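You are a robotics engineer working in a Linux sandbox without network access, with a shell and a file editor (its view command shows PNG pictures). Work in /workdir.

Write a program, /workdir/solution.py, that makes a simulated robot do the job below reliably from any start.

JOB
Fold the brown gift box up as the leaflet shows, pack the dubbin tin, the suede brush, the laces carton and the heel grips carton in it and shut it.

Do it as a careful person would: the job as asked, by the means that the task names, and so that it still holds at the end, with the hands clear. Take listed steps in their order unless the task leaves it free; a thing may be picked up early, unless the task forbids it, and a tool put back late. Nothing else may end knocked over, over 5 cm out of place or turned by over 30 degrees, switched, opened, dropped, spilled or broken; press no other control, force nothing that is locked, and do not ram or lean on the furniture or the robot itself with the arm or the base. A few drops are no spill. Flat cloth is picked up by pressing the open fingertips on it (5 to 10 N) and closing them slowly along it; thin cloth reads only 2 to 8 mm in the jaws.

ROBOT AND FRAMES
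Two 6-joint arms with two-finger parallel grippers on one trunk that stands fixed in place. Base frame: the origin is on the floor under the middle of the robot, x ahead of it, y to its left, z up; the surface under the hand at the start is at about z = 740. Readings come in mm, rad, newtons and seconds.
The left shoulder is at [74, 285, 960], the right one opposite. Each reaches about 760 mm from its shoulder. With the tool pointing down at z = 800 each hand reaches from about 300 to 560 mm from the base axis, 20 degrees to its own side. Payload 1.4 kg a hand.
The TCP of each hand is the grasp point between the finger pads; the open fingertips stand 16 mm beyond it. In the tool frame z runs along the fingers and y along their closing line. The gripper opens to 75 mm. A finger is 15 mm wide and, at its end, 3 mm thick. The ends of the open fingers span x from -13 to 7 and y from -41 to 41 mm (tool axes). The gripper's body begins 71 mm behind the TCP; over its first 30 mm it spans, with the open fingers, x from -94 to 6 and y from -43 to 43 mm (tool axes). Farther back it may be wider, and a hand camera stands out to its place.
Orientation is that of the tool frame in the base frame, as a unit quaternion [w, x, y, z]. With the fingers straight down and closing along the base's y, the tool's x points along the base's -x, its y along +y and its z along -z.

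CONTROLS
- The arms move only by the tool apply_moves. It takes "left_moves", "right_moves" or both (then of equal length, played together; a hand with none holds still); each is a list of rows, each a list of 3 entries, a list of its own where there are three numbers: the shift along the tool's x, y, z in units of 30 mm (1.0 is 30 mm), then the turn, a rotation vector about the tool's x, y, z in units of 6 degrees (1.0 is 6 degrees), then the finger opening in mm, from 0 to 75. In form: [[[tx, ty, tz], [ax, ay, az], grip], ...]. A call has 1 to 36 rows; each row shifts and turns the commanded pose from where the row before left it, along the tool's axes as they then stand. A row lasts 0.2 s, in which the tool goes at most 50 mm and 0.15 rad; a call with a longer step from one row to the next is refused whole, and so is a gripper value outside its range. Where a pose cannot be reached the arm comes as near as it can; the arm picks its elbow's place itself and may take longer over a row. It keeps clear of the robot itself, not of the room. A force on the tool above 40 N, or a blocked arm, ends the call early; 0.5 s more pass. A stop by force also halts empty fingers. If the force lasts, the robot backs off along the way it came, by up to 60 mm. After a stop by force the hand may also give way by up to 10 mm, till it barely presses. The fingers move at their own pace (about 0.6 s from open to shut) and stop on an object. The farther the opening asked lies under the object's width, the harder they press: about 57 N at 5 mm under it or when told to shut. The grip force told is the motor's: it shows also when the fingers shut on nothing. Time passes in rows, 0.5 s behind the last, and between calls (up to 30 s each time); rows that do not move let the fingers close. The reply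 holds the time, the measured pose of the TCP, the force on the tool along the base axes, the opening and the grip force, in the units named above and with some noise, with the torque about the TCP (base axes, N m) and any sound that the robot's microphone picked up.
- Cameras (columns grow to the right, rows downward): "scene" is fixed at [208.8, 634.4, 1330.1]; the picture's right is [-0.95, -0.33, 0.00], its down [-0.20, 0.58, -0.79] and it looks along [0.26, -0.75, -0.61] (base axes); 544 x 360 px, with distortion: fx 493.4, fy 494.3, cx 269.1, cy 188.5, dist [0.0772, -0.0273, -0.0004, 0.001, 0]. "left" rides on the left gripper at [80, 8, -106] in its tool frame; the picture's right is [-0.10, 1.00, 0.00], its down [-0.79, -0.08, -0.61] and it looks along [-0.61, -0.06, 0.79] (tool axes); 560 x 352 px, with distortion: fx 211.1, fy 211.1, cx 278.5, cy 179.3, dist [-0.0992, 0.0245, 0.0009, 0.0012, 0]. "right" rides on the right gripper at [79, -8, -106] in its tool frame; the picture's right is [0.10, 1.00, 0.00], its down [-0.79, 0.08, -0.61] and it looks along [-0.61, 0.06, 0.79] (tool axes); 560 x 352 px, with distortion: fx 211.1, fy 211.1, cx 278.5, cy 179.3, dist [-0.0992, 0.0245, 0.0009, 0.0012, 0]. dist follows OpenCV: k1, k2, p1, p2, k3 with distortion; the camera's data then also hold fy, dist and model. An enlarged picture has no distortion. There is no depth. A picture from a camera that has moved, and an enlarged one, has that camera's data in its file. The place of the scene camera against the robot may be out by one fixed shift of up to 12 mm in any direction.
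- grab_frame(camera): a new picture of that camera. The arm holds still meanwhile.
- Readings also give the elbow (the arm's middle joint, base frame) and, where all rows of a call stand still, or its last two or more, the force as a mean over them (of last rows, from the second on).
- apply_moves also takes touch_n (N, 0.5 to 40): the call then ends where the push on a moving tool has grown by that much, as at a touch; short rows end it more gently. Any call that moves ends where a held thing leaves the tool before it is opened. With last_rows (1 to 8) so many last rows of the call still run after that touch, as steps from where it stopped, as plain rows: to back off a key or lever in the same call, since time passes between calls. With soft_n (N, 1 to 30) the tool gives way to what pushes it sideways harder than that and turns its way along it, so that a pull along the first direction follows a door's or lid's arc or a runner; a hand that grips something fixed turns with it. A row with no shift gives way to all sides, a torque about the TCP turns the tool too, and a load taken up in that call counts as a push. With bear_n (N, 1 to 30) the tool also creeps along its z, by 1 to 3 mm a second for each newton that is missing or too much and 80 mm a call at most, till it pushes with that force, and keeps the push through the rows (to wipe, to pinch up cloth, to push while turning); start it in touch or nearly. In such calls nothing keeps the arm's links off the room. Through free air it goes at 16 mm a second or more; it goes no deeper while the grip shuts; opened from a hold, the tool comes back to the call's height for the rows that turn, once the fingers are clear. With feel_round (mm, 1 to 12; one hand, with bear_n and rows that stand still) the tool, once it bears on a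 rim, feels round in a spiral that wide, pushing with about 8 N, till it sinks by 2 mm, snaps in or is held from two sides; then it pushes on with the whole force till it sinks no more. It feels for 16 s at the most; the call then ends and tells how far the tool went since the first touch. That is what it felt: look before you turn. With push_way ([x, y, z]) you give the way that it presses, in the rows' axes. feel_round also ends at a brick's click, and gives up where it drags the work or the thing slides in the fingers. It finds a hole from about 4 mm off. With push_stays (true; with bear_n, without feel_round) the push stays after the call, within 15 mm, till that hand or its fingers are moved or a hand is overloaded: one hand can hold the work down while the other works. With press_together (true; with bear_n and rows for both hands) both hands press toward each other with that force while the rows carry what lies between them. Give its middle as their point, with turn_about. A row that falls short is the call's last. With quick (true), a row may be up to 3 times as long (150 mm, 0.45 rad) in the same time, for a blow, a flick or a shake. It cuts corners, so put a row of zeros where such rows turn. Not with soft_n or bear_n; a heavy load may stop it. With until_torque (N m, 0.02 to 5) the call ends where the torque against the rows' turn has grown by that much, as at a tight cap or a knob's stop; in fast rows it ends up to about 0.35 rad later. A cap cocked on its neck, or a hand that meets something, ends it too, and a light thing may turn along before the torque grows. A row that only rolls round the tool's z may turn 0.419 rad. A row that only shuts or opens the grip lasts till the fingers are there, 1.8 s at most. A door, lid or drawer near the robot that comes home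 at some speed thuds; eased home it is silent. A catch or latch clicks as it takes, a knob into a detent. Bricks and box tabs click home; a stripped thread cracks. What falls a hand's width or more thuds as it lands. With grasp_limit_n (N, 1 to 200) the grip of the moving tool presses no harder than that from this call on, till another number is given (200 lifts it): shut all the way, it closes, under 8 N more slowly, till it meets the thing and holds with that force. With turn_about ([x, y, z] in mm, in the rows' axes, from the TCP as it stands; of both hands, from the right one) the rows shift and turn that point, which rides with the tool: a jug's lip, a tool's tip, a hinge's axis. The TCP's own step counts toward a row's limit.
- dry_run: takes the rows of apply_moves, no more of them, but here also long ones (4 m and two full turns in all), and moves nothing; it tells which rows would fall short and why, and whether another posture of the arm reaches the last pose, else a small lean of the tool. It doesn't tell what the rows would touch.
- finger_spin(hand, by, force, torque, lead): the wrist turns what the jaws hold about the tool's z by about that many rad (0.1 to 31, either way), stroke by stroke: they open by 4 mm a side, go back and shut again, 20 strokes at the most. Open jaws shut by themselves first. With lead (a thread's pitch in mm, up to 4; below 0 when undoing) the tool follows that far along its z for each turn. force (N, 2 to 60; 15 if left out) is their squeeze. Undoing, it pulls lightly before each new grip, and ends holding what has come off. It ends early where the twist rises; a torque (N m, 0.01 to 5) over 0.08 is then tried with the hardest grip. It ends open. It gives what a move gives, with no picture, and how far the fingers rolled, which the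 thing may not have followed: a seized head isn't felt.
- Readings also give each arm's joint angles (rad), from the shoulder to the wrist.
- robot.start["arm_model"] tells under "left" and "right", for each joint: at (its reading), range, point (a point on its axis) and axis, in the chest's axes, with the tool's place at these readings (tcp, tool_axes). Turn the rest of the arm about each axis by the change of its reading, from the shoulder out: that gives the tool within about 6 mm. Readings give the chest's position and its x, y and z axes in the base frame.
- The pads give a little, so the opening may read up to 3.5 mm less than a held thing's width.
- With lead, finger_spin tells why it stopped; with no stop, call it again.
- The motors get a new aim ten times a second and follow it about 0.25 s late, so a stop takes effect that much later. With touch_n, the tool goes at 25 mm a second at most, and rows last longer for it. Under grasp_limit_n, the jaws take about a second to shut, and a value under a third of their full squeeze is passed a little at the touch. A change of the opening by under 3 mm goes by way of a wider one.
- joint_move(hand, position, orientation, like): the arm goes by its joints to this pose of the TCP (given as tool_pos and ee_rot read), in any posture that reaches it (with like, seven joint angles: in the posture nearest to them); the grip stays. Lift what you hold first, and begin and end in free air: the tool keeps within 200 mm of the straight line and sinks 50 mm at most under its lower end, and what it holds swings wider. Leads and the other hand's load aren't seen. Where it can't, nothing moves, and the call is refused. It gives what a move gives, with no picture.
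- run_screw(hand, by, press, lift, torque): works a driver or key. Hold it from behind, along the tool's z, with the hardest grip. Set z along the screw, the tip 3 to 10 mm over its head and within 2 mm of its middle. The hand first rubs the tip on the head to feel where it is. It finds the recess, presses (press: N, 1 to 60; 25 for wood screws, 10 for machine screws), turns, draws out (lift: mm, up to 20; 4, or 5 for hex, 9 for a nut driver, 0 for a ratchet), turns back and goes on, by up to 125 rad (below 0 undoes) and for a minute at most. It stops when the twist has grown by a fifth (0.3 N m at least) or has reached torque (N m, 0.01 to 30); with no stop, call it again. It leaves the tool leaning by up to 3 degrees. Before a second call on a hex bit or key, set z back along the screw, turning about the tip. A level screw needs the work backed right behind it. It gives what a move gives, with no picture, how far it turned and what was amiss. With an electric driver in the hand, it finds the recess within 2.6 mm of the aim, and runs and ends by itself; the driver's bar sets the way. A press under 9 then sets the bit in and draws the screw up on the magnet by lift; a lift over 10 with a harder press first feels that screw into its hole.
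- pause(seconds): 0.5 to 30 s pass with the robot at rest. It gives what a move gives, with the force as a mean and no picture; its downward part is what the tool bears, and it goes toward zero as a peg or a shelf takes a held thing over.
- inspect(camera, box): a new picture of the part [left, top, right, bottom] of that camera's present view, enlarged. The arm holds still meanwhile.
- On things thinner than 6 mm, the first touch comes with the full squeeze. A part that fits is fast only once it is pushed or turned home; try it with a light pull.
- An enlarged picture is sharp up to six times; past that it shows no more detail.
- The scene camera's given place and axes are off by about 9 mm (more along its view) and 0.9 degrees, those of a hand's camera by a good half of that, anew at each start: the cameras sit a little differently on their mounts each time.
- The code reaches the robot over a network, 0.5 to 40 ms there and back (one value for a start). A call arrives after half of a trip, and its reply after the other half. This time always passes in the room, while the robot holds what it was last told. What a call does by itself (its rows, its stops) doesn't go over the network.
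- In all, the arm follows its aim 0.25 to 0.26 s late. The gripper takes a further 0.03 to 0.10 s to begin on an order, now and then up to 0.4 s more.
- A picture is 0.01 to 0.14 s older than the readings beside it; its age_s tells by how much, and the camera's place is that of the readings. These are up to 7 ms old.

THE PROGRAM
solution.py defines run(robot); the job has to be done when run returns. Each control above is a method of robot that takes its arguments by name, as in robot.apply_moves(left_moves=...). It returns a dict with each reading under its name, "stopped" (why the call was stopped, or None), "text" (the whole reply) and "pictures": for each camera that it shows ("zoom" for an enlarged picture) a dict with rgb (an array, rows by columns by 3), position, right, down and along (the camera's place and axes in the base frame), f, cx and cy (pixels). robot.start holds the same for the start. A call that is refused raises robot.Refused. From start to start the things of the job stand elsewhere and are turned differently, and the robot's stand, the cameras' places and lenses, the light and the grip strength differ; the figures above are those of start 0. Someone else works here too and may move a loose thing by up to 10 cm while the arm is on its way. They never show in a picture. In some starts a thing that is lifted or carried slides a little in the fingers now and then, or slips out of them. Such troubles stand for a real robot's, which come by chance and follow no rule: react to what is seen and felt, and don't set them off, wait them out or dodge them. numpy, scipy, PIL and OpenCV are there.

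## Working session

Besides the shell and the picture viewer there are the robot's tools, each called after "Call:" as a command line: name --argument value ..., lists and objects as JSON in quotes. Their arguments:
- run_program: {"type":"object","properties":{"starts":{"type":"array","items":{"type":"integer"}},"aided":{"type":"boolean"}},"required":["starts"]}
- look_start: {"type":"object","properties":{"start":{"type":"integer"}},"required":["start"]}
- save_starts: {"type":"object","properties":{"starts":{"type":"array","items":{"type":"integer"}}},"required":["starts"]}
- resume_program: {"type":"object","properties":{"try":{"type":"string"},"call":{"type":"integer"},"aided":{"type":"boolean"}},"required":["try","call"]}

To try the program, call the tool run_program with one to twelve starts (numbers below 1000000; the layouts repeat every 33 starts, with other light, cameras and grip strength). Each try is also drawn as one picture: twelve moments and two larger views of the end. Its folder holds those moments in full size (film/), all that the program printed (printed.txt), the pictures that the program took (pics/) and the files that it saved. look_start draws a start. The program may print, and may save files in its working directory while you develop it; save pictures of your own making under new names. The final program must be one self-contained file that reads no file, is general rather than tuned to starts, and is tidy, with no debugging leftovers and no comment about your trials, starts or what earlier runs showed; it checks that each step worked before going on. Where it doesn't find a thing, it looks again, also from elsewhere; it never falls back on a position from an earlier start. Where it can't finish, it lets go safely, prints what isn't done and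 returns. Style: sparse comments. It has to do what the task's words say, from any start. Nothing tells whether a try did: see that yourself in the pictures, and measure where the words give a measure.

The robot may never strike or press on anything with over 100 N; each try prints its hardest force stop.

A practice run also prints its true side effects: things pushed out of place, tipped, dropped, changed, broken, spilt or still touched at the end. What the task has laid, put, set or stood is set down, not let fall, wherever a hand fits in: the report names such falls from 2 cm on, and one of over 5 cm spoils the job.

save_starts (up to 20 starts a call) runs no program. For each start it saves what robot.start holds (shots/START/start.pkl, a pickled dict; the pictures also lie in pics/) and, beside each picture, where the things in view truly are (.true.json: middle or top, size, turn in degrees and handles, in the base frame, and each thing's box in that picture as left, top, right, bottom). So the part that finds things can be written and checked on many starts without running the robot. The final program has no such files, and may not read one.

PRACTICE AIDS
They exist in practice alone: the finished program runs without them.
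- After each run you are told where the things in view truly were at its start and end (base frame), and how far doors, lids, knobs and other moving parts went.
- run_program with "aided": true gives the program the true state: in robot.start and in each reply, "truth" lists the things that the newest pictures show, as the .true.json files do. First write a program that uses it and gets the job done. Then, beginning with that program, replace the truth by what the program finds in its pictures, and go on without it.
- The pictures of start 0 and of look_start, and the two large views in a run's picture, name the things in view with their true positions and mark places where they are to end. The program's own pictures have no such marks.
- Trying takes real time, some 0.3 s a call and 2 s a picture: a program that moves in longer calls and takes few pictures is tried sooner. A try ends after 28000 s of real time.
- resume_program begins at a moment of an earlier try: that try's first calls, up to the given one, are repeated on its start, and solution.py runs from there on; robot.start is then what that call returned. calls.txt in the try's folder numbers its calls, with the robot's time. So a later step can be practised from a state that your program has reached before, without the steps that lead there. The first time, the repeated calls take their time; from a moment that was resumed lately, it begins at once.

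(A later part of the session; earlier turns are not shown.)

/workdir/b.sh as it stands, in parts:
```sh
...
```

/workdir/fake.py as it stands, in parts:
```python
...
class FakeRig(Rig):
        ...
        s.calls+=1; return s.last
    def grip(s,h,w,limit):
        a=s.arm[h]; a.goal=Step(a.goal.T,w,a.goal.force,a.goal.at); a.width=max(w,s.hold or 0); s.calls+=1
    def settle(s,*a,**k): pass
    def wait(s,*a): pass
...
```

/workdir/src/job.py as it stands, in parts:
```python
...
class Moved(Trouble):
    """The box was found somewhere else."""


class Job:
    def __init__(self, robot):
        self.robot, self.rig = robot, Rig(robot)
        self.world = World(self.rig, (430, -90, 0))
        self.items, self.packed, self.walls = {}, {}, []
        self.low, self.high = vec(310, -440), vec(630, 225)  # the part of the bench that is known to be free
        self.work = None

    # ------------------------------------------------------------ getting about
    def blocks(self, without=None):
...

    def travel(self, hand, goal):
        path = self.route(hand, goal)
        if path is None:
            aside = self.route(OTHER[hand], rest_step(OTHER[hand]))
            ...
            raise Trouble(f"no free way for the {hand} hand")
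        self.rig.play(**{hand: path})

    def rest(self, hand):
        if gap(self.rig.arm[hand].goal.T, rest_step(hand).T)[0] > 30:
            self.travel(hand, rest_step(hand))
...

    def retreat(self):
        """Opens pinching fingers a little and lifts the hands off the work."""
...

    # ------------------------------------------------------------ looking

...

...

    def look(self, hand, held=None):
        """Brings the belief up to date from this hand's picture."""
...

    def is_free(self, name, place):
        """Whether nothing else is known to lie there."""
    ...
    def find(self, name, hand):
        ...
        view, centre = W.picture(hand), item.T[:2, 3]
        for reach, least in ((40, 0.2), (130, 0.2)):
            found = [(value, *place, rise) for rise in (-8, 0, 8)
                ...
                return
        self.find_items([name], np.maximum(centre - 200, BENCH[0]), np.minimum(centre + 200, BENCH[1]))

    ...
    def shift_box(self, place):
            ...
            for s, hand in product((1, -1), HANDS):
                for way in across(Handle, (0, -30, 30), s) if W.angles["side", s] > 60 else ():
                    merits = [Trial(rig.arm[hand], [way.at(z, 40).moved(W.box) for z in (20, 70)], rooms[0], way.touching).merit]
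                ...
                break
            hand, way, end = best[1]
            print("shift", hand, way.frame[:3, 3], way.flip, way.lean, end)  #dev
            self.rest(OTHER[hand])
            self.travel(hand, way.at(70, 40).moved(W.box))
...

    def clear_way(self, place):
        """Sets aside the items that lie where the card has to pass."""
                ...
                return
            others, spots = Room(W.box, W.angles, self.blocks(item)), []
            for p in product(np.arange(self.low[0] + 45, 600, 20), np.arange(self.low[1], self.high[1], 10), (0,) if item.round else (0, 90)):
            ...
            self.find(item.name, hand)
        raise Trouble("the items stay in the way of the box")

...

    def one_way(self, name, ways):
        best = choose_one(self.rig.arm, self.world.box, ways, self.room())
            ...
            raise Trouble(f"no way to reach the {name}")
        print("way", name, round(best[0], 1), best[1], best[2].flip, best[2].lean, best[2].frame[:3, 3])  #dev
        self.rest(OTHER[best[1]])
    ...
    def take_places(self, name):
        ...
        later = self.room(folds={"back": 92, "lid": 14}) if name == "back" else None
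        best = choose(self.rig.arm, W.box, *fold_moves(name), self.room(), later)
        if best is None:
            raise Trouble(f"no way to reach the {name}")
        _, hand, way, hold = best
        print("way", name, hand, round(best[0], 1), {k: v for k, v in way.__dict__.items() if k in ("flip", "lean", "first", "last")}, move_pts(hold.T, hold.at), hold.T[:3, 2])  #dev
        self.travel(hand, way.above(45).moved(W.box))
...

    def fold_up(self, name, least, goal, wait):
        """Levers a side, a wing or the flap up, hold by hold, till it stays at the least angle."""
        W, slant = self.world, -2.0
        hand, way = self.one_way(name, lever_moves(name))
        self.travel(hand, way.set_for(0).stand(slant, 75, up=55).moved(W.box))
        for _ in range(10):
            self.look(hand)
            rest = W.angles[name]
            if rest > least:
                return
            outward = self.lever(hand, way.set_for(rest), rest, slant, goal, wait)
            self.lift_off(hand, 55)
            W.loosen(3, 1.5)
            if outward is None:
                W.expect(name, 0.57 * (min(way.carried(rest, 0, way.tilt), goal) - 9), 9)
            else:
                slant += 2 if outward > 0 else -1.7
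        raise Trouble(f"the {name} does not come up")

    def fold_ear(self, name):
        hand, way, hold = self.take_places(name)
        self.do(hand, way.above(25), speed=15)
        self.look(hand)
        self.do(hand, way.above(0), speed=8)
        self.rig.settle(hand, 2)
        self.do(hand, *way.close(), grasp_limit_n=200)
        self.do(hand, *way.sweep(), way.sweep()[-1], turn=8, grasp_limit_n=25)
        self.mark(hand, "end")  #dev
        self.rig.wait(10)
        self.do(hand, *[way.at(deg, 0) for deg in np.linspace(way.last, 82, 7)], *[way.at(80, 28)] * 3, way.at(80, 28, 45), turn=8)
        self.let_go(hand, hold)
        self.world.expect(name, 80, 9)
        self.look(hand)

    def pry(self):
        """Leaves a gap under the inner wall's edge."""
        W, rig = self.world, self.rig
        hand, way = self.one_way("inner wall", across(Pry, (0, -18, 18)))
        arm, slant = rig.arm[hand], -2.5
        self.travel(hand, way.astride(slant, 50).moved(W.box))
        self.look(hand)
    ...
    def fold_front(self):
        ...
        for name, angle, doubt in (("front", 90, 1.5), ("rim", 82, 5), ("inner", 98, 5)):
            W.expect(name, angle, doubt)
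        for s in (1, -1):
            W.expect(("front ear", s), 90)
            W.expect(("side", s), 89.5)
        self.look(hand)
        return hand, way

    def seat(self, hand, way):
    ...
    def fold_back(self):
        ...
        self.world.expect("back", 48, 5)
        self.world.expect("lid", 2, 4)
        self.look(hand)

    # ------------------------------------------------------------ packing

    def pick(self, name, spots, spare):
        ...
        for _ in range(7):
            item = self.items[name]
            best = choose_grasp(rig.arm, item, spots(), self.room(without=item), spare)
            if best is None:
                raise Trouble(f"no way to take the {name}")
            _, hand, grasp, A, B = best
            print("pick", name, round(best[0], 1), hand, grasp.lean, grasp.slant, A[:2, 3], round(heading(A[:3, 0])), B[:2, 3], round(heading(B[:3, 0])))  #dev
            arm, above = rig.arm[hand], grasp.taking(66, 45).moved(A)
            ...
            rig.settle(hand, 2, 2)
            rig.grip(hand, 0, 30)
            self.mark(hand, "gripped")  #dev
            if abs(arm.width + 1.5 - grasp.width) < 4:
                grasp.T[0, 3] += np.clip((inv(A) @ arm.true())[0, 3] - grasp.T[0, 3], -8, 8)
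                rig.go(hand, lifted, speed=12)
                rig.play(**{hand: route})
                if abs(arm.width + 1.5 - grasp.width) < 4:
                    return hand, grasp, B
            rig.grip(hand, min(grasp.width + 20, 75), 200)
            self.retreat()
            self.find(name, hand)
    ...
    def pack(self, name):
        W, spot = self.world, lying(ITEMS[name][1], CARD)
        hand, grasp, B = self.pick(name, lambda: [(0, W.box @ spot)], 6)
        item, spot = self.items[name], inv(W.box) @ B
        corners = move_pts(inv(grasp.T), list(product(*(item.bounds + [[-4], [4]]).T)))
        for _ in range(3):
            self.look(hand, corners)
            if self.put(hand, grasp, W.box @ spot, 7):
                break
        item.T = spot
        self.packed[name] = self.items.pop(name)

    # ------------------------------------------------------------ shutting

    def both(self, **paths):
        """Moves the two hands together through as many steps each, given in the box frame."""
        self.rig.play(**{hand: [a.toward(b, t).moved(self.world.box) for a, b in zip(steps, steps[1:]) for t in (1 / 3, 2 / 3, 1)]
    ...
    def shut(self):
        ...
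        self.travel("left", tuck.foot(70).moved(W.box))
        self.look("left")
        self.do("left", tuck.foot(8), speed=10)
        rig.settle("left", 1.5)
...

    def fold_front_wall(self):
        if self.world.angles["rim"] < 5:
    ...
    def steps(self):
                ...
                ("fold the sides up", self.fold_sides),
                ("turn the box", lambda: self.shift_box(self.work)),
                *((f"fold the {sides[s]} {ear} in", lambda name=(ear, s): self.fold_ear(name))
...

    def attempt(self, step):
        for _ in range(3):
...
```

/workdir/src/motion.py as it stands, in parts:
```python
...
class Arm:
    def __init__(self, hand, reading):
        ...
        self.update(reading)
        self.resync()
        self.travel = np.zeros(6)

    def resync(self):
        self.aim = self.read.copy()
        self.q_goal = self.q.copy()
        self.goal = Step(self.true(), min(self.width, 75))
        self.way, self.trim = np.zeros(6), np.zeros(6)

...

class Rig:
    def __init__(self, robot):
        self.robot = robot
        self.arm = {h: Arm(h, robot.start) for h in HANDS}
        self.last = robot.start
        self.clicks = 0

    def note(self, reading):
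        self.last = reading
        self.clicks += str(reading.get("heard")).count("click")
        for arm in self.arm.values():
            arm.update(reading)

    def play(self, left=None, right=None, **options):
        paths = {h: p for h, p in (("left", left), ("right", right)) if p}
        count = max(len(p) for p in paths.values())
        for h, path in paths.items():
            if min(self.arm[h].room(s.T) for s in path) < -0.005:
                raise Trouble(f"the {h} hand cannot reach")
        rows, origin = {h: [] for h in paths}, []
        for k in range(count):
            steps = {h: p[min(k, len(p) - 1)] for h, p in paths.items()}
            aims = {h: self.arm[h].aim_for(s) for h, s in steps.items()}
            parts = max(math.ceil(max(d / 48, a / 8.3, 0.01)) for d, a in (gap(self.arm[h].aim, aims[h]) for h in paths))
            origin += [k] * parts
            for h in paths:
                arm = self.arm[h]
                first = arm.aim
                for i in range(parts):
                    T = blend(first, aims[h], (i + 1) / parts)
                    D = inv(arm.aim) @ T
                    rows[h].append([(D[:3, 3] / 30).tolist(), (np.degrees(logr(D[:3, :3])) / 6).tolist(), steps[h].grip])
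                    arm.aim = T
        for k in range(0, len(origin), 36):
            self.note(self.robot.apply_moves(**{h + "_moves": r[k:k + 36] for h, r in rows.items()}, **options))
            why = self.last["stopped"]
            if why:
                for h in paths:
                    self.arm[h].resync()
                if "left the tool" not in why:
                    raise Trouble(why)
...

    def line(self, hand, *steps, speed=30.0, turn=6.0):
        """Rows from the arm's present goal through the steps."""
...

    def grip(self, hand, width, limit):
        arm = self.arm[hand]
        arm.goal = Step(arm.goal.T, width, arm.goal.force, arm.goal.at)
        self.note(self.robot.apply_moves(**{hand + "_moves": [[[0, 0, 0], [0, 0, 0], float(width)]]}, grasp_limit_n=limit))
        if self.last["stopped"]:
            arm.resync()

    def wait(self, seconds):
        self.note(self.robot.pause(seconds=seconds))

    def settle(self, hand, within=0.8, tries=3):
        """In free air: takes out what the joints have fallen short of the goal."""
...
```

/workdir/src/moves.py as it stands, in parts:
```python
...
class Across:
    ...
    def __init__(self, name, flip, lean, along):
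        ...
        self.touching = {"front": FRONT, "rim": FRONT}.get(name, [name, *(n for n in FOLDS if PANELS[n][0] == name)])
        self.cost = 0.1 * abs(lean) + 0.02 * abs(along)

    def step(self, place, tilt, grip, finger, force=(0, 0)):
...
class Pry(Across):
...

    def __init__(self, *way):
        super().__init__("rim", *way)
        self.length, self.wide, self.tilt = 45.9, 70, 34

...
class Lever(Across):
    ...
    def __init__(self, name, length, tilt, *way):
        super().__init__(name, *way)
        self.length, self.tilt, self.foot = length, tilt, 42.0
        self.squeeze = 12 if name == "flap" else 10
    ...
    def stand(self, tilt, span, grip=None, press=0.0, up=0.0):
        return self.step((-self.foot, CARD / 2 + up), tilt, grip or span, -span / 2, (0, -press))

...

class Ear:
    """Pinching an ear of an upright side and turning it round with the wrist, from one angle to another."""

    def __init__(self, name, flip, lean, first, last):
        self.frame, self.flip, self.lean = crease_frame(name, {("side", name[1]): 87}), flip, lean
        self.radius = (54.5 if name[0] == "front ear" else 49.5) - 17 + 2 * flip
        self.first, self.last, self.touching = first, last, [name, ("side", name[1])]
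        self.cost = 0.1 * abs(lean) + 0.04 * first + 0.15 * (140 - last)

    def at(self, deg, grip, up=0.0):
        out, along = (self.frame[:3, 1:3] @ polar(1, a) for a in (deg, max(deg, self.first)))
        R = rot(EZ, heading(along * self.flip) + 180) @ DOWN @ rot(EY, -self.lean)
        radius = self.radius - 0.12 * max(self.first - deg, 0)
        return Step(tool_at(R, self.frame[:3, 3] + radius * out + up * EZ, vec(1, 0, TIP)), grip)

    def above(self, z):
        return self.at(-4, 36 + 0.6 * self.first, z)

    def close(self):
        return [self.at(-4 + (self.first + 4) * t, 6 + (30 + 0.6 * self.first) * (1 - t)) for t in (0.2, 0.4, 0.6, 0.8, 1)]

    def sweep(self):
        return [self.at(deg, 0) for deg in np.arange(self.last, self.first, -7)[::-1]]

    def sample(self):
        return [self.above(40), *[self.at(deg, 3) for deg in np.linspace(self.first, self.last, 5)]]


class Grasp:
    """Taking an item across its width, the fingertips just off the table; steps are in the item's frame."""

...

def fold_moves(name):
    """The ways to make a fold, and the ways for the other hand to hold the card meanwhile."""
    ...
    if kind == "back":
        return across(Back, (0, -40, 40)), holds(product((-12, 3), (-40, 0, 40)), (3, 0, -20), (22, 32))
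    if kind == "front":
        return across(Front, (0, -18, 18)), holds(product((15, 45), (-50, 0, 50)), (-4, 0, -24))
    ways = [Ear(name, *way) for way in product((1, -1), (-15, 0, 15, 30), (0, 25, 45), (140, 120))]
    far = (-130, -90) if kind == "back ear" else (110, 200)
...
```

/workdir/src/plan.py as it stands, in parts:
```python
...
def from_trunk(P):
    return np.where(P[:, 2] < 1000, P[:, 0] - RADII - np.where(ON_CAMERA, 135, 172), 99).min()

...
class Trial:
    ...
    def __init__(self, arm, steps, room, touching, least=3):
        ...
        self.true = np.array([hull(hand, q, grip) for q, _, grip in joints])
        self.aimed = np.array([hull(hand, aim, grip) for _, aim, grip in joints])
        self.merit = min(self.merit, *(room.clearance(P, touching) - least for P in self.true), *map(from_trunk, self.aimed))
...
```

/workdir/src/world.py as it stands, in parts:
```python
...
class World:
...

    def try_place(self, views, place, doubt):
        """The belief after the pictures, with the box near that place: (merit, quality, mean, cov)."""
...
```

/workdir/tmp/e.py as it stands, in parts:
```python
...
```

```bash
cd /workdir && cp -r src src_v2 && cat > tmp/ed.py <<'E'
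import sys
def sub(f,a,b,n=1):
    p=f'/workdir/src/{f}.py'; s=open(p).read()
    assert s.count(a)>=1,(f,'missing',a[:60]); assert n==0 or s.count(a)==n,(f,s.count(a),a[:60])
    open(p,'w').write(s.replace(a,b))
def between(f,a,b,new):
    p=f'/workdir/src/{f}.py'; s=open(p).read(); assert s.count(a)==1,(f,s.count(a),a); i=s.index(a); j=s.index(b,i+1) if b else len(s)
    open(p,'w').write(s[:i]+new+s[j:])
E
cat > tmp/p1.py <<'E'
from ed import *
sub('motion','''        self.resync()
        self.travel = np.zeros(6)
''','''        self.resync()
        self.travel, self.sure = np.zeros(6), True  # sure: the robot's commanded pose is known to be the aim
''')
between('motion','class Rig:','    def line(','''class Rig:
    def __init__(self, robot):
        self.robot = robot
        self.arm = {h: Arm(h, robot.start) for h in HANDS}
        self.last = robot.start
        self.clicks, self.lost_at = 0, None

    def note(self, reading):
        self.last = reading
        self.clicks += str(reading.get("heard")).count("click")
        for arm in self.arm.values():
            arm.update(reading)
            if reading["stopped"]:
                arm.aim, arm.sure = arm.read.copy(), False

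    def play(self, left=None, right=None, **options):
        paths = {h: p for h, p in (("left", left), ("right", right)) if p}
        count = max(len(p) for p in paths.values())
        for h, path in paths.items():
            if min(self.arm[h].room(s.T) for s in path) < -0.005:
                raise Trouble(f"the {h} hand cannot reach")
        self.follow({h: [(self.arm[h].aim_for(s), s.grip) for s in p + p[-1:] * (count - len(p))] for h, p in paths.items()}, options)

    def follow(self, aims, options):
        """Sends the hands through their lists of (aim, opening), and on again where the card springs from the fingers."""
        count = len(next(iter(aims.values())))
        both = {h: aims.get(h, [(arm.aim, arm.goal.grip)] * count) for h, arm in self.arm.items()}
        rows, origin = {h: [] for h in aims}, []
        for k in range(count):
            parts = max(math.ceil(max(d / 48, a / 8.3, 0.01)) for d, a in (gap(self.arm[h].aim, aims[h][k][0]) for h in aims))
            origin += [k] * parts
            for h in aims:
                arm, first, (aim, grip) = self.arm[h], self.arm[h].aim, aims[h][k]
                for i in range(parts):
                    T = blend(first, aim, (i + 1) / parts)
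                    D, arm.aim = inv(arm.aim) @ T, T
                    rows[h].append([(D[:3, 3] / 30).round(7).tolist(), (np.degrees(logr(D[:3, :3])) / 6).round(7).tolist(), grip])
        for k in range(0, len(origin), 36):
            self.note(self.robot.apply_moves(**{h + "_moves": r[k:k + 36] for h, r in rows.items()}, **options))
            why = self.last["stopped"]
            why and print("   STOP", self.robot.n, why[:75])  #dev
            if why and "left the tool" in why:
                self.lost_at = {h: arm.true() for h, arm in self.arm.items()}
                done = origin[min(k + int(re.search(r"row (\\d+)", why).group(1)), len(origin) - 1)]
                return self.follow({h: a[done:] for h, a in both.items()}, options)
            if why:
                raise Trouble(why)
            for h, short in re.findall(r"(left|right) hand out of reach[^:]*: row ([\\d, ]*\\d)", self.last["text"]):
                print("   SHORT", self.robot.n, h, short, len(origin), re.findall(r"out of reach.*?\\((.*)", self.last["text"])[0][:70])  #dev
                self.arm[h].sure = False
                if k + int(short.split(",")[-1]) == len(origin):
                    raise Trouble(f"the {h} hand falls short")

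    def realign(self, hand):
        """In free air: commands the aim outright where a stop has left doubt about it."""
        arm = self.arm[hand]
        if not arm.sure:
            x, y, z, w = Rotation.from_matrix(arm.aim[:3, :3]).as_quat().tolist()
            with suppress(self.robot.Refused):
                self.note(self.robot.joint_move(hand=hand, position=arm.aim[:3, 3].tolist(), orientation=[w, x, y, z],
                                                like=self.last[hand + "_joint angles"]))
                arm.sure = not self.last["stopped"]

''')
between('motion','    def grip(','    def settle(','''    def grip(self, hand, width, limit):
        arm = self.arm[hand]
        arm.goal = Step(arm.goal.T, width, arm.goal.force, arm.goal.at)
        self.follow({hand: [(arm.aim, float(width))]}, {"grasp_limit_n": limit})

    def wait(self, seconds):
        self.note(self.robot.pause(seconds=seconds))
        if self.last["stopped"]:
            raise Trouble(self.last["stopped"])

''')
sub('plan','np.where(ON_CAMERA, 135, 172)','np.where(ON_CAMERA, 158, 169)')
sub('plan','hull(hand, aim, grip) for _, aim, grip','hull(hand, aim - arm.offset, grip) for _, aim, grip')
sub('world','''    def try_place(''','''    def measure(self, hand, view, name):
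        """Reads a fold's angle off a picture that has been taken into account, however far it is from the belief."""
        tried, values = scan_fold(view, inv(self.box) @ self.camera(hand), self.angles, name, -6, 126)
        near = abs(tried - self.angles[name]) < 5
        best = np.argmax(values + 0.7 * near + 0.1 * values * near)
        print("   measure", name, round(self.angles[name]), "->", tried[best], values[best].round(1), values[abs(tried - tried[best]) > 14].max().round(1))  #dev
        if values[best] > 1.5 and not near[best]:
            self.expect(name, tried[best], 4)

    def try_place(''')
sub('moves','''        self.cost = 0.1 * abs(lean) + 0.02 * abs(along)
''','''        self.key, self.cost = (name, flip, lean), 0.1 * abs(lean) + 0.02 * abs(along)
''')
between('moves','class Ear:','class Grasp:','''class Ear:
    """Pinching an ear of an upright side and turning it round with the wrist, from one angle to another."""

    def __init__(self, name, rest, flip, lean, first, last):
        self.frame, self.flip, self.lean = crease_frame(name, {("side", name[1]): 87}), flip, lean
        self.radius = (54.5 if name[0] == "front ear" else 49.5) - 17 + 2 * flip
        self.rest, self.first, self.last, self.touching = rest, max(first, rest), last, [name, ("side", name[1])]
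        self.key, self.cost = (name, flip, lean), 0.1 * abs(lean) + 0.04 * first + 0.15 * (140 - last)

    def at(self, deg, grip, up=0.0):
        out, along = (self.frame[:3, 1:3] @ polar(1, a) for a in (deg, max(deg, self.first)))
        R = rot(EZ, heading(along * self.flip) + 180) @ DOWN @ rot(EY, -self.lean)
        radius = self.radius - 0.12 * max(self.first - deg, 0)
        return Step(tool_at(R, self.frame[:3, 3] + radius * out + up * EZ, vec(1, 0, TIP)), grip)

    def closing(self, t, up=0.0):
        turn = self.first - self.rest
        return self.at(self.first - (turn + 4) * (1 - t), 6 + (30 + 0.6 * turn) * (1 - t), up)

    def above(self, z):
        return self.closing(0, z)

    def sweep(self):
        return [self.at(deg, 0) for deg in np.arange(self.last, self.first, -7)[::-1]]

    def sample(self):
        return [self.above(40), *[self.at(deg, 3) for deg in np.linspace(self.first, self.last, 5)]]


''')
sub('moves','def fold_moves(name):','def fold_moves(name, rest):')
sub('moves','ways = [Ear(name, *way)','ways = [Ear(name, rest * (rest > 10), *way)')
sub('moves','return across(Back, (0, -40, 40)),','return across(Back, (0, -40, 40), rest * (rest > 8)),')
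sub('moves','''    def __init__(self, *way):
        super().__init__("back", *way)
        self.touching, self.rest = ["back", "lid", "flap"], 0.0''','''    def __init__(self, rest, *way):
        super().__init__("back", *way)
        self.touching, self.rest = ["back", "lid", "flap"], rest''')
sub('moves','''        return self.step((-self.foot, CARD / 2 + up), tilt, grip or span, -span / 2, (0, -press))''','''        return self.step((-self.foot, CARD / 2 + up), tilt, grip or span, -span / 2, (0, -min(press, self.hardest)))''')
sub('moves','self.length, self.tilt, self.foot = length, tilt, 42.0','self.length, self.tilt, self.foot, self.hardest = length, tilt, 42.0, 26')

# ---- job
sub('job','''    """The box was found somewhere else."""
''','''    """The box was found somewhere else."""


class Lost(Trouble):
    """The box is not to be seen from where the hand is."""
''')
sub('job','self.items, self.packed, self.walls = {}, {}, []','self.items, self.packed, self.walls, self.used = {}, {}, [], []')
sub('job','''    def travel(self, hand, goal):
        path = self.route(hand, goal)''','''    def travel(self, hand, goal):
        self.rig.realign(hand)
        path = self.route(hand, goal)''')
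sub('job','''        self.rig.play(**{hand: path})

''','''        self.rig.play(**{hand: path})
        self.rig.realign(hand)

''')
between('job','    def retreat(self):','    # ------------------------------------------------------------ looking','''    def retreat(self, *hands):
        """Opens pinching fingers a little and lifts the hands off the work."""
        rig = self.rig
        for hand in hands or HANDS:
            arm = rig.arm[hand]
            arm.aim, arm.sure = arm.read.copy() if rig.last["stopped"] else arm.aim, False
            grip = arm.width + 14 * (rig.last[hand + "_grip_force"] > 3 and arm.width > 1)
            arm.resync(min(max(grip, 0), 75))
            for lift in (0, TABLE + 115 - arm.true()[2, 3]):
                with suppress(Trouble):
                    path = rig.line(hand, *[Step(raised(hand, arm.true(), max(lift, 0)), arm.goal.grip)] * 3, speed=12)
                    rig.play(**{hand: path}, grasp_limit_n=200)
            rig.realign(hand)
        self.world.loosen(8, 4)

''')
sub('job','''            arm.aim, arm.sure = arm.read.copy() if rig.last["stopped"] else arm.aim, False
''','')
sub('motion','''    def resync(self):
        self.aim = self.read.copy()
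        self.q_goal = self.q.copy()
        self.goal = Step(self.true(), min(self.width, 75))
''','''    def resync(self, grip):
        """Makes the pose that the tool has got to its goal."""
        self.q_goal, self.goal = self.q.copy(), Step(self.true(), grip)
''')
sub('motion','''        self.resync()
        self.travel, self.sure = np.zeros(6), True  # sure: the robot's commanded pose is known to be the aim
''','''        self.resync(75)
        self.travel = np.zeros(6)
        self.aim, self.sure = self.read.copy(), True  # the commanded pose, and whether it is known for sure
''')
sub('motion','''                if k + int(short.split(",")[-1]) == len(origin):
''','''                if k + int(short.split(",")[-1]) == len(origin):
                    self.arm[h].aim = self.arm[h].read.copy()
''')
between('job','    def look(self, hand, held=None):','    def is_free(','''    def look(self, hand, *folds, held=None):
        """Brings the belief up to date from this hand's picture, and measures these folds afresh."""
        W = self.world
        view, before = W.picture(hand, held), W.box
        found = W.take(hand, view)
        if not found:
            places = search_box(view, W.camera(hand), W.angles, W.place, 125, W.place[2] + np.arange(-36, 37, 3))
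            if not W.search({hand: view}, [W.place] + [p[1:] for p in places[:3]], 12):
                raise Lost("the box does not look as it should")
        for name in folds:
            W.measure(hand, view, name)
        if not found and max(np.divide(gap(before, W.box), (15, 5))) > 1:
            raise Moved("the box has moved")

''')
between('job','        for reach, least in ((40, 0.2), (130, 0.2)):','        self.find_items([name], np.maximum','''
        def expected(place):
            turn = wrap(2 * (place[2] - heading(item.T[:3, 0]))) / 2 * (not item.round)
            return 1 + 0.8 * math.exp(-(math.dist(place[:2], centre) / 25) ** 2 - (turn / 15) ** 2)

        for reach in (40, 130):
            found = [(value * expected(place), *place, rise) for rise in (-8, 0, 8)
                     for value, place in search_item(view, pose(p=rise * EZ) @ W.camera(hand), item, centre - reach, centre + reach)
                     if self.is_free(name, place)]
            value, *place, rise = max(found, default=(0, 0, 0, 0, 0))
            print("   find", name, round(value, 2), np.array(place), rise, place[:2] - centre)  #dev
            if value > 0.2:
                item.T = lying(place)
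                return
''')
sub('job','''                for way in across(Handle, (0, -30, 30), s) if W.angles["side", s] > 60 else ():''','''                for way in self.varied(across(Handle, (0, -30, 30), s)) if W.angles["side", s] > 60 else ():''')
sub('job','''            hand, way, end = best[1]
''','''            hand, way, end = best[1]
            self.used.append(way.key)
''')
between('job','    def one_way(self, name, ways):','        print("way", name, round(best[0], 1), best[1]','''    def varied(self, ways):
        """A way that has been tried before counts for less."""
        for way in ways:
            way.cost += 2 * self.used.count(way.key)
        return ways

    def one_way(self, name, ways):
        best = choose_one(self.rig.arm, self.world.box, self.varied(ways), self.room())
        if best is None:
            raise Trouble(f"no way to reach the {name}")
        self.used.append(best[2].key)
''')
sub('job','''        best = choose(self.rig.arm, W.box, *fold_moves(name), self.room(), later)
        if best is None:
            raise Trouble(f"no way to reach the {name}")
        _, hand, way, hold = best
''','''        ways, held = fold_moves(name, W.angles[name])
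        best = choose(self.rig.arm, W.box, self.varied(ways), held, self.room(), later)
        if best is None:
            raise Trouble(f"no way to reach the {name}")
        _, hand, way, hold = best
        self.used.append(way.key)
''')
between('job','    def fold_up(self, name','    def pry(self):','''    def fold_up(self, name, least, goal, wait):
        """Levers a side, a wing or the flap up, hold by hold, till it stays at the least angle."""
        W, slant = self.world, -2.0
        hand, way = self.one_way(name, lever_moves(name))
        way.hardest = max(28 - 2 * sum(key[0] == name for key in self.used), 22)
        self.travel(hand, way.set_for(W.angles[name]).stand(slant, 75, up=55).moved(W.box))
        for _ in range(8):
            self.look(hand, name)
            rest = W.angles[name]
            if rest > least:
                return
            outward = self.lever(hand, way.set_for(rest), rest, slant, goal, wait)
            self.lift_off(hand, 55)
            self.rig.realign(hand)
            W.loosen(3, 1.5)
            if outward is None:
                W.expect(name, 0.57 * (min(way.carried(rest, 0, way.tilt), goal) - 9), 9)
            else:
                slant += 2 if outward > 0 else -1.7
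        raise Trouble(f"the {name} does not come up")

    def fold_ear(self, name):
        W = self.world
        hand, way, hold = self.take_places(name)
        self.do(hand, way.above(25), speed=15)
        self.look(hand, name)
        if abs(W.angles[name] - way.rest) > 20:
            self.let_go(hand, hold)
            return W.angles[name] > 62 or self.fold_ear(name)
        self.do(hand, way.above(0), speed=8)
        self.rig.settle(hand, 2)
        self.do(hand, *[way.closing(k / 5) for k in range(1, 6)], grasp_limit_n=200)
        self.do(hand, *way.sweep(), way.sweep()[-1], turn=8, grasp_limit_n=25)
        self.mark(hand, "end")  #dev
        self.rig.wait(10)
        self.do(hand, *[way.at(deg, 0) for deg in np.linspace(way.last, 82, 7)], *[way.at(80, 28)] * 3, way.at(80, 28, 45), turn=8)
        self.let_go(hand, hold)
        W.expect(name, 80, 9)
        self.look(hand, name)
        if W.angles[name] < 62:
            raise Trouble(f"the {name} has sprung back")

''')
sub('job','''        self.world.expect("lid", 2, 4)
        self.look(hand)
''','''        self.world.expect("lid", 2, 4)
        self.look(hand, "back")
        if self.world.angles["back"] < 35:
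            raise Trouble("the back wall has sprung back")
''')
sub('job','''                if abs(arm.width + 1.5 - grasp.width) < 4:
                    return hand, grasp, B
            rig.grip(hand, min(grasp.width + 20, 75), 200)
            self.retreat()
''','''                if abs(arm.width + 1.5 - grasp.width) < 4:
                    return hand, grasp, B
                fall = (rig.lost_at or {hand: arm.true()})[hand] @ inv(grasp.T)
                item.T, looked = lying((*fall[:2, 3], heading(fall[:3, 0]))), False
                print("   DROPPED", fall[:3, 3])  #dev
            rig.grip(hand, min(grasp.width + 20, 75), 200)
            self.retreat(hand)
''')
sub('job','''            rig.grip(hand, 0, 30)
            self.mark(hand, "gripped")''','''            rig.grip(hand, 0, 30)
            rig.lost_at = None
            self.mark(hand, "gripped")''')
between('job','            others, spots = Room(W.box, W.angles, self.blocks(item)), []','        raise Trouble("the items stay','''            self.set_aside(item, lambda T: spare(item, T) > 0)
''')
sub('job','''    def clear_way(self, place):''','''    def set_aside(self, item, suits):
        """Puts the item down at a free place near by that suits."""
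        others, spots = Room(self.world.box, self.world.angles, self.blocks(item)), []
        for p in product(np.arange(self.low[0] + 45, 600, 20), np.arange(self.low[1], self.high[1], 10), (0,) if item.round else (0, 90)):
            T, cost = lying(p), math.dist(p[:2], item.T[:2, 3]) / 25 + abs(p[0] - 420) / 25
            if cost < 20 and others.distances(move_pts(T, item.sole() + CARD * EZ)).min() > 17:
                spots.append((cost, T))
        spots = list(islice(((cost, T) for cost, T in sorted(spots, key=lambda s: s[0]) if suits(T)), 36))[::3]
        hand, grasp, T = self.pick(item.name, lambda: spots, 16)
        self.put(hand, grasp, T, 18)
        self.items[item.name].T = T
        self.find(item.name, hand)

    def clear_way(self, place):''')
sub('job','''        hand, grasp, B = self.pick(name, lambda: [(0, W.box @ spot)], 6)
''','''        item = self.items[name]
        if choose_grasp(self.rig.arm, item, [(0, W.box @ spot)], self.room(without=item), 6) is None:
            card = Room(W.box, W.angles, [])
            self.set_aside(item, lambda T: card.distances(move_pts(T, item.sole())).min() > 45)
        hand, grasp, B = self.pick(name, lambda: [(0, W.box @ spot)], 6)
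''')
sub('job','self.look(hand, corners)','self.look(hand, held=corners)')
sub('job','''        item.T = spot
        self.packed[name] = self.items.pop(name)
''','''        item.T = spot
        self.packed[name] = self.items.pop(name)
        view = W.picture(hand)  #dev
        W.take(hand, view)  #dev
        at = (W.box @ spot)[:2, 3]  #dev
        print("   inside", [(round(v, 2), (p[:2] - at).round().tolist()) for v, p in search_item(view, pose(p=-CARD * EZ) @ W.camera(hand), item, at - 30, at + 30)[:2]])  #dev
''')
sub('job','''        self.look("left")
        tuck.rest''','''        self.look("left", "flap")
        tuck.rest''')
sub('job','''            W.expect(name, angle, doubt)
        self.look("left")
''','''            W.expect(name, angle, doubt)
        self.look("left", "lid")
        if W.angles["lid"] < 84:
            W.expect("flap", 62, 10)
            W.expect("back", 70, 12)
            raise Trouble("the lid has sprung open")
''')
between('job','    def attempt(self, step):',None,'''    def recover(self, trouble):
        W = self.world
        self.retreat()
        if isinstance(trouble, Lost):
            self.find_box(W.place[:2], 160, W.place[2] + np.arange(-60, 61, 4))
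        if self.placed and max(np.divide(gap(W.box, lying(self.work)), (30, 10))) > 1:
            self.shift_box(self.work)

    def attempt(self, step):
        trouble = None
        for _ in range(5):
            try:
                if trouble:
                    self.recover(trouble)
                step()
                return True
            except (Trouble, self.robot.Refused) as error:
                trouble = error
                print("TROUBLE", self.robot.n, repr(trouble)[:110], [f.name + str(f.lineno) for f in traceback.extract_tb(trouble.__traceback__)][1:4])  #dev
                self.mark("left", "trouble", "scene")  #dev
        return False
''')
sub('job','        self.work = None\n','        self.work, self.placed = None, False\n')
sub('job','''    def fold_front_wall(self):''','''    def place_box(self):
        self.shift_box(self.work)
        self.placed = True

    def fold_front_wall(self):''')
sub('job','("turn the box", lambda: self.shift_box(self.work))','("turn the box", self.place_box)')
E
cd tmp && python3 p1.py && cd .. && cat fake.py | head -70 && cat tmp/f1.py
```

```text
"""Kinematic stand-in: runs the job's planning without the simulator."""
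from lib import *
WALLS=json.load(open('/workdir/tmp/walls.json'))
class FakeRobot:
    def __init__(s,start): s.start=start; s.n=0
class FakeRig(Rig):
    hold=None
    def play(s,left=None,right=None,**o):
        for h,p in(('left',left),('right',right)):
            if not p: continue
            a=s.arm[h]
            if min(a.room(x.T) for x in p)<-0.005: raise Trouble(f'the {h} hand cannot reach')
            a.goal=p[-1]; a.q=joints_for(h,p[-1].T)[0]; a.q_goal=a.q.copy(); a.width=max(p[-1].grip,s.hold or 0) ; s.rows+=len(p); s.log.append((h,p))
        s.calls+=1; return s.last
    def grip(s,h,w,limit):
        a=s.arm[h]; a.goal=Step(a.goal.T,w,a.goal.force,a.goal.at); a.width=max(w,s.hold or 0); s.calls+=1
    def settle(s,*a,**k): pass
    def wait(s,*a): pass
def fake_job(layout,place=None,angles={},noise=0):
    st=pickle.load(open(f'/workdir/shots/{layout}/start.pkl','rb')); T=shot_truth(layout); b=T['brown gift box']
    J=Job(FakeRobot(st)); J.rig=FakeRig(J.robot); J.rig.rows=J.rig.calls=0; J.rig.log=[]
    J.world=World(J.rig,place if place is not None else (*b['centre'][:2],wrap(b['yaw']+90)))
    for k,v in angles.items(): J.world.expect(k,v)
    J.true_items={n:Item(n,lying((*T[n]['centre'][:2],T[n]['yaw']))) for n in ITEMS}
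    J.true_wall=WALLS[layout]
    return J
World.picture=lambda *a,**k:None
Job.look=Job.mark=Job.find=Job.find_box=lambda *a,**k:None
def _fi(J,names,*a):
    for p in LOOKOUTS: J.lookout(p)
    J.items=J.true_items; J.walls=[J.true_wall]
Job.find_items=_fi
_pick=Job.pick
def _pk(J,name,*a):
    J.rig.hold=J.items[name].size[1]-1.5
    try: return _pick(J,name,*a)
    finally: J.rig.hold=None
Job.pick=_pk
FOLDED={n:88 for n in FOLDS}; FOLDED.update(back=47,lid=1,flap=54)
from fake import *
import io,contextlib,traceback
from multiprocessing import Pool
def one(s):
    J=fake_job(s); W=J.world; out=io.StringIO(); t=time.time(); stage='survey'; mer=[]
    with contextlib.redirect_stdout(out):
      try:
        J.survey()
        for sd in(1,-1):
            stage='side'; h,w=J.one_way(('side',sd),lever_moves(('side',sd))); J.travel(h,w.set_for(0).stand(-2,75,up=55).moved(W.box)); W.expect(('side',sd),86)
        stage='shift'; J.shift_box(J.work)
        if 'short' not in sys.argv:
          for n in(('front ear',1),('front ear',-1),('back ear',-1),('back ear',1)): stage=n; J.fold_ear(n)
          stage='pry'; h,w=J.one_way('rim',across(Pry,(0,-18,18))); J.travel(h,w.astride(-2,50).moved(W.box)); stage='front'; J.rig.clicks=2; J.seat(*J.fold_front())
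          for n,a in((('wing',1),88),(('wing',-1),88),('flap',54)):
            stage=n; h,w=J.one_way(n,lever_moves(n)); J.travel(h,w.set_for(0).stand(-2,75,up=55).moved(W.box)); W.expect(n,a)
          stage='back'; J.fold_back()
        else:
          for k,v in FOLDED.items(): W.expect(k,v)
        for n in ITEMS: stage=n; J.pack(n)
        stage='shut'; J.shut(); stage='ok'
      except Trouble as e: stage=f'{stage}: {e}'
    txt=out.getvalue(); open(f'tmp/fake/{s}.txt','w').write(txt)
    return f"{s} {stage} t={time.time()-t:.0f} sides {[l.split()[3] for l in txt.split(chr(10)) if l.startswith('way (') and 'side' in l]} picks {txt.count('carry')} shifts {txt.count('shift')} work {J.work} bounds {J.low} {J.high}"
if __name__=='__main__':
    os.makedirs('tmp/fake',exist_ok=True)
    for l in Pool(2).imap(one,[int(a) for a in sys.argv[1:] if a.isdigit()] or range(33)): print(l,flush=True)
```

```bash
cd /workdir && cat > tmp/p2.py <<'E'
from ed import *
between('job','        view = W.picture(hand)  #dev','    # ------------------------------------------------------------ shutting','''        self.inside(hand, item)  #dev

''')
sub('job','''        W = self.world
        hand, way, hold = self.take_places(name)
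        self.do(hand, way.above(25), speed=15)''','''        W = self.world
        if W.angles[name] > 62:
            return
        hand, way, hold = self.take_places(name)
        self.do(hand, way.above(25), speed=15)''')
sub('job','''            self.let_go(hand, hold)
            return W.angles[name] > 62 or self.fold_ear(name)
''','''            raise Trouble(f"the {name} stands elsewhere")
''')
sub('job','''(30, 10))) > 1:
            self.shift_box(self.work)
''','''(30, 10))) > 1:
            self.place_box()
''')
sub('job','''    def place_box(self):
''','''    def place_box(self):
        self.placed = False
''')
sub('motion','.round(7).tolist(), grip])','.round(7).tolist(), min(max(grip, 0), 75)])')
E
cd tmp && python3 p2.py && cd .. && cat >> tmp/head.py <<'E'
def inside(J,hand,item):
    W=J.world; view=W.picture(hand); W.take(hand,view); at=(W.box@item.T)[:2,3]
    print("   inside",[(round(float(v),2),(p[:2]-at).round().tolist()) for v,p in search_item(view,pose(p=-CARD*EZ)@W.camera(hand),item,at-30,at+30)[:2]])
Job.inside=inside
E
sed -i 's/^Job.look=Job.mark=/Job.inside=Job.look=Job.mark=/' fake.py && time ./py tmp/f1.py | cut -c1-75 | awk '{printf "%s | ", $0} END {print ""}' | sed 's/work \[[^|]*|/|/g; s/t=[0-9]* //g'
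```

```text
0 ok sides ['10.0', '10.0'] picks 5 shifts 1 | 1 ok sides ['10.0', '10.0'] picks 5 shifts 2 | 2 ok sides ['4.0', '4.1'] picks 5 shifts 1 | 3 ok sides ['10.0', '10.0'] picks 6 shifts 2 | 4 ok sides ['9.0', '10.0'] picks 6 shifts 1 | 5 ok sides ['10.0', '10.0'] picks 8 shifts 2 | 6 ok sides ['10.0', '10.0'] picks 6 shifts 2 | 7 ok sides ['10.0', '10.0'] picks 6 shifts 2 | 8 ok sides ['1.9', '8.0'] picks 6 shifts 1 | 9 ok sides ['8.3', '9.3'] picks 6 shifts 1 | 10 ok sides ['5.9', '9.3'] picks 6 shifts 1 | 11 ok sides ['10.0', '10.0'] picks 6 shifts 1 | 12 ok sides ['10.0', '10.0'] picks 7 shifts 1 | 13 ok sides ['10.0', '10.0'] picks 7 shifts 1 | 14 ok sides ['9.3', '-0.2'] picks 7 shifts 1 | 15 ok sides ['9.3', '9.3'] picks 6 shifts 1 | 16 ok sides ['10.0', '10.0'] picks 6 shifts 1 | 17 ok sides ['10.0', '10.0'] picks 6 shifts 2 | 18 ok sides ['8.3', '9.3'] picks 7 shifts 1 | 19 side: no way to reach the ('side', -1) sides ['9.3'] picks 0 shifts  | 20 ok sides ['8.3', '10.0'] picks 6 shifts 1 | 21 ok sides ['9.0', '9.0'] picks 6 shifts 2 | 22 ok sides ['8.3', '10.0'] picks 5 shifts 1 | 23 ok sides ['8.3', '10.0'] picks 5 shifts 1 | 24 ok sides ['10.0', '10.0'] picks 7 shifts 2 | 25 ok sides ['7.3', '7.3'] picks 8 shifts 1 | 26 ok sides ['10.0', '9.3'] picks 5 shifts 1 | 27 ok sides ['9.3', '10.0'] picks 7 shifts 2 | 28 ok sides ['10.0', '10.0'] picks 6 shifts 1 | 29 ok sides ['10.0', '9.3'] picks 7 shifts 2 | 30 ok sides ['1.6', '10.0'] picks 7 shifts 1 | 31 ok sides ['5.8', '10.0'] picks 5 shifts 2 | 32 ok sides ['10.0', '10.0'] picks 5 shifts 2 | 
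real	2m13.726s
user	4m21.252s
sys	0m0.181s
```

```bash
cd /workdir
sh b.sh
```

```text
(no output)
```

Call:
run_program --starts '[33,34,35,38,41,43,47,50,54,59]' --aided true

```text
start 33: the program ran to its end; ended at 830 s after 475 calls; force stops 0; side effects: none; picture: runs/076_start33/film.png
truly, at the start (base frame, mm): brown gift box middle [367.0, -118.0, 741.0], turned -68.0 degrees; dubbin tin middle [206.0, 142.0, 751.0], turned -173.0 degrees; brown gift box inside top [369.0, -118.0, 743.0], turned -68.0 degrees; suede brush middle [353.0, 160.0, 753.0], turned -151.0 degrees; laces carton middle [397.0, -375.0, 749.0], turned -166.0 degrees; heel grips carton middle [220.0, -340.0, 749.0], turned -87.0 degrees; brown gift box right front ear middle [329.0, -267.0, 741.0], turned to -0.0 degrees (shut 90.0, open 0.0); brown gift box left side middle [321.0, -4.0, 741.0], turned to 0.0 degrees (shut 90.0, open 0.0); brown gift box left front ear middle [237.0, -39.0, 741.0], turned to -0.0 degrees (shut 90.0, open 0.0); brown gift box inner wall middle [239.0, -170.0, 741.0], turned to 0.0 degrees (shut 90.0, open 0.0); brown gift box wall top middle [262.0, -161.0, 741.0], turned to -0.0 degrees (shut 90.0, open 0.0); brown gift box front wall middle [285.0, -152.0, 741.0], turned to -0.0 degrees (shut 90.0, open 0.0); brown gift box right side middle [414.0, -233.0, 741.0], turned to 0.0 degrees (shut 90.0, open 0.0); brown gift box left back ear middle [404.0, 29.0, 741.0], turned to 0.0 degrees (shut 90.0, open 0.0); brown gift box back wall middle [450.0, -85.0, 741.0], turned to -0.0 degrees (shut 90.0, open 0.0); brown gift box left lid wing middle [488.0, 52.0, 741.0], turned to 0.0 degrees (shut 90.0, open 0.0)
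truly, at the end (base frame, mm): brown gift box middle [404.0, -1.0, 741.0], turned 169.0 degrees; dubbin tin middle [206.0, 142.0, 751.0], turned -173.0 degrees; brown gift box inside top [404.0, -3.0, 743.0], turned 169.0 degrees; suede brush middle [421.0, 224.0, 753.0], turned 178.0 degrees; laces carton middle [397.0, -375.0, 749.0], turned -166.0 degrees; heel grips carton middle [220.0, -340.0, 749.0], turned -87.0 degrees; brown gift box wall top middle [423.0, 93.0, 778.0], turned to 27.6 degrees (shut 90.0, open 0.0); brown gift box inner wall middle [419.0, 75.0, 793.0], turned to 70.0 degrees (shut 90.0, open 0.0); brown gift box front wall middle [420.0, 79.0, 758.0], turned to 51.0 degrees (shut 90.0, open 0.0); brown gift box right front ear middle [340.0, 80.0, 767.0], turned to 84.5 degrees (shut 90.0, open 0.0); brown gift box left front ear middle [494.0, 50.0, 767.0], turned to 83.3 degrees (shut 90.0, open 0.0); brown gift box right side middle [301.0, 19.0, 763.0], turned to 80.5 degrees (shut 90.0, open 0.0); brown gift box left side middle [508.0, -21.0, 763.0], turned to 80.2 degrees (shut 90.0, open 0.0); brown gift box lid flap middle [356.0, -249.0, 742.0], turned to 0.0 degrees (shut 90.0, open 0.0); toe stop middle [385.0, 362.0, 769.0], turned -90.0 degrees; brown gift box right back ear middle [312.0, -51.0, 767.0], turned to 84.5 degrees (shut 90.0, open 0.0)
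truly, parts that move: brown gift box right front ear turns from 90 (shut) to 0 (open) degrees: -0 at the start, -1.1 to 142.2 on the way, 84.5 at the end; brown gift box left side turns from 90 (shut) to 0 (open) degrees: 0 at the start, 0 to 134.6 on the way, 80.2 at the end; brown gift box left front ear turns from 90 (shut) to 0 (open) degrees: -0 at the start, -1.4 to 140.4 on the way, 83.3 at the end; brown gift box inner wall turns from 90 (shut) to 0 (open) degrees: 0 at the start, -1.3 to 123.2 on the way, 70 at the end; brown gift box wall top turns from 90 (shut) to 0 (open) degrees: -0 at the start, -0.4 to 56.7 on the way, 27.6 at the end; brown gift box front wall turns from 90 (shut) to 0 (open) degrees: -0 at the start, -4.2 to 92.8 on the way, 51 at the end; brown gift box right side turns from 90 (shut) to 0 (open) degrees: 0 at the start, 0 to 134.8 on the way, 80.5 at the end; brown gift box left back ear turns from 90 (shut) to 0 (open) degrees: 0 at the start, -0.8 to 132.4 on the way, 77.6 at the end
TROUBLE in roll-front-wall-over 472 Trouble('gave up')

start 34: the program ran to its end; ended at 766 s after 449 calls; force stops 1, the hardest at 40 N; side effects: none; picture: runs/076_start34/film.png
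truly, at the start (base frame, mm): brown gift box middle [412.0, -178.0, 741.0], turned -98.0 degrees; dubbin tin middle [428.0, 94.0, 751.0], turned -77.0 degrees; brown gift box inside top [413.0, -178.0, 743.0], turned -98.0 degrees; suede brush middle [614.0, 142.0, 753.0], turned -20.0 degrees; laces carton middle [355.0, -383.0, 749.0], turned -26.0 degrees; heel grips carton middle [452.0, -408.0, 749.0], turned 116.0 degrees; skate wheel middle [342.0, 407.0, 776.0], turned 0.0 degrees; skate wheel middle [342.0, 327.0, 776.0], turned 0.0 degrees; brown gift box right side middle [394.0, -300.0, 741.0], turned to 0.0 degrees (shut 90.0, open 0.0); brown gift box right front ear middle [304.0, -287.0, 741.0], turned to -0.0 degrees (shut 90.0, open 0.0); yellow cone cushion middle [423.0, 367.0, 754.0], turned -90.0 degrees; blue barrel cushion middle [423.0, 422.0, 754.0], turned -90.0 degrees; thumb nut middle [423.0, 312.0, 756.0], turned -90.0 degrees; brown gift box right back ear middle [482.0, -313.0, 741.0], turned to 0.0 degrees (shut 90.0, open 0.0); brown gift box front wall middle [323.0, -165.0, 741.0], turned to -0.0 degrees (shut 90.0, open 0.0); brown gift box wall top middle [299.0, -162.0, 741.0], turned to -0.0 degrees (shut 90.0, open 0.0)
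truly, at the end (base frame, mm): brown gift box middle [433.0, -20.0, 742.0], turned 174.0 degrees; dubbin tin middle [406.0, 237.0, 751.0], turned -76.0 degrees; brown gift box inside top [433.0, -22.0, 743.0], turned 174.0 degrees; suede brush middle [614.0, 142.0, 753.0], turned -20.0 degrees; laces carton middle [355.0, -383.0, 749.0], turned -26.0 degrees; heel grips carton middle [440.0, -405.0, 749.0], turned 92.0 degrees; brown gift box inner wall middle [443.0, 74.0, 795.0], turned to 44.7 degrees (shut 90.0, open 0.0); brown gift box wall top middle [444.0, 81.0, 772.0], turned to 28.6 degrees (shut 90.0, open 0.0); brown gift box front wall middle [442.0, 63.0, 755.0], turned to 39.4 degrees (shut 90.0, open 0.0); brown gift box right front ear middle [362.0, 54.0, 767.0], turned to 85.2 degrees (shut 90.0, open 0.0); brown gift box left front ear middle [522.0, 43.0, 768.0], turned to 70.8 degrees (shut 90.0, open 0.0); brown gift box right side middle [329.0, -9.0, 763.0], turned to 80.1 degrees (shut 90.0, open 0.0); brown gift box right lid wing middle [302.0, -183.0, 742.0], turned to 0.4 degrees (shut 90.0, open 0.0); brown gift box left side middle [539.0, -32.0, 763.0], turned to 76.8 degrees (shut 90.0, open 0.0); toe stop middle [485.0, 312.0, 769.0], turned -90.0 degrees; thumb nut middle [423.0, 312.0, 756.0], turned -90.0 degrees
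truly, parts that move: brown gift box right side turns from 90 (shut) to 0 (open) degrees: 0 at the start, 0 to 134 on the way, 80.1 at the end; brown gift box right front ear turns from 90 (shut) to 0 (open) degrees: -0 at the start, -0.2 to 143.2 on the way, 85.2 at the end; brown gift box right back ear turns from 90 (shut) to 0 (open) degrees: 0 at the start, -0.2 to 142.7 on the way, 84.4 at the end; brown gift box front wall turns from 90 (shut) to 0 (open) degrees: -0 at the start, -2.3 to 93.6 on the way, 39.4 at the end; brown gift box wall top turns from 90 (shut) to 0 (open) degrees: -0 at the start, -0.3 to 58.6 on the way, 28.6 at the end; brown gift box back wall turns from 90 (shut) to 0 (open) degrees: -0 at the start, -0.6 to 0.6 on the way, -0.3 at the end; brown gift box lid turns from 90 (shut) to 0 (open) degrees: -0 at the start, -0.1 to 0.9 on the way, 0.1 at the end; brown gift box inner wall turns from 90 (shut) to 0 (open) degrees: -0 at the start, -1.3 to 83.2 on the way, 44.7 at the end
TROUBLE in roll-front-wall-over 446 Trouble('gave up')

start 35: the program ran to its end; ended at 1079 s after 582 calls; force stops 0; side effects: gift inner is still touched; picture: runs/076_start35/film.png
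truly, at the start (base frame, mm): brown gift box middle [529.0, 11.0, 741.0], turned 100.0 degrees; dubbin tin middle [568.0, 205.0, 751.0], turned 102.0 degrees; brown gift box inside top [528.0, 11.0, 743.0], turned 100.0 degrees; suede brush middle [381.0, 218.0, 753.0], turned -1.0 degrees; laces carton middle [486.0, -385.0, 749.0], turned 43.0 degrees; heel grips carton middle [382.0, -383.0, 749.0], turned -152.0 degrees; brown gift box right lid wing middle [337.0, 93.0, 741.0], turned to 0.0 degrees (shut 90.0, open 0.0); brown gift box right back ear middle [421.0, 118.0, 741.0], turned to 0.0 degrees (shut 90.0, open 0.0); brown gift box lid middle [358.0, -18.0, 741.0], turned to 0.0 degrees (shut 90.0, open 0.0); brown gift box lid flap middle [280.0, -31.0, 741.0], turned to -0.0 degrees (shut 90.0, open 0.0); brown gift box left lid wing middle [374.0, -130.0, 741.0], turned to 0.0 degrees (shut 90.0, open 0.0); brown gift box back wall middle [441.0, -4.0, 741.0], turned to -0.0 degrees (shut 90.0, open 0.0); brown gift box left back ear middle [462.0, -125.0, 741.0], turned to 0.0 degrees (shut 90.0, open 0.0); brown gift box right side middle [509.0, 133.0, 741.0], turned to 0.0 degrees (shut 90.0, open 0.0); skate wheel middle [392.0, 327.0, 776.0], turned 0.0 degrees; thumb nut middle [473.0, 312.0, 756.0], turned -90.0 degrees
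truly, at the end (base frame, mm): brown gift box middle [421.0, -60.0, 742.0], turned 173.0 degrees; dubbin tin middle [568.0, 205.0, 751.0], turned 102.0 degrees; brown gift box inside top [421.0, -62.0, 743.0], turned 173.0 degrees; suede brush middle [381.0, 218.0, 753.0], turned -1.0 degrees; laces carton middle [486.0, -385.0, 749.0], turned 43.0 degrees; heel grips carton middle [382.0, -383.0, 749.0], turned -152.0 degrees; brown gift box inner wall middle [434.0, 39.0, 804.0], turned to 1.3 degrees (shut 90.0, open 0.0); brown gift box wall top middle [434.0, 33.0, 781.0], turned to 22.2 degrees (shut 90.0, open 0.0); brown gift box front wall middle [432.0, 20.0, 760.0], turned to 53.0 degrees (shut 90.0, open 0.0); brown gift box back wall middle [410.0, -148.0, 742.0], turned to 0.4 degrees (shut 90.0, open 0.0); brown gift box right front ear middle [353.0, 16.0, 767.0], turned to 86.1 degrees (shut 90.0, open 0.0); brown gift box right back ear middle [333.0, -116.0, 766.0], turned to 83.9 degrees (shut 90.0, open 0.0); brown gift box left front ear middle [515.0, 1.0, 772.0], turned to 72.6 degrees (shut 90.0, open 0.0); brown gift box left back ear middle [498.0, -140.0, 770.0], turned to 78.2 degrees (shut 90.0, open 0.0); brown gift box right side middle [318.0, -46.0, 763.0], turned to 82.4 degrees (shut 90.0, open 0.0); brown gift box left side middle [530.0, -74.0, 762.0], turned to 69.3 degrees (shut 90.0, open 0.0)
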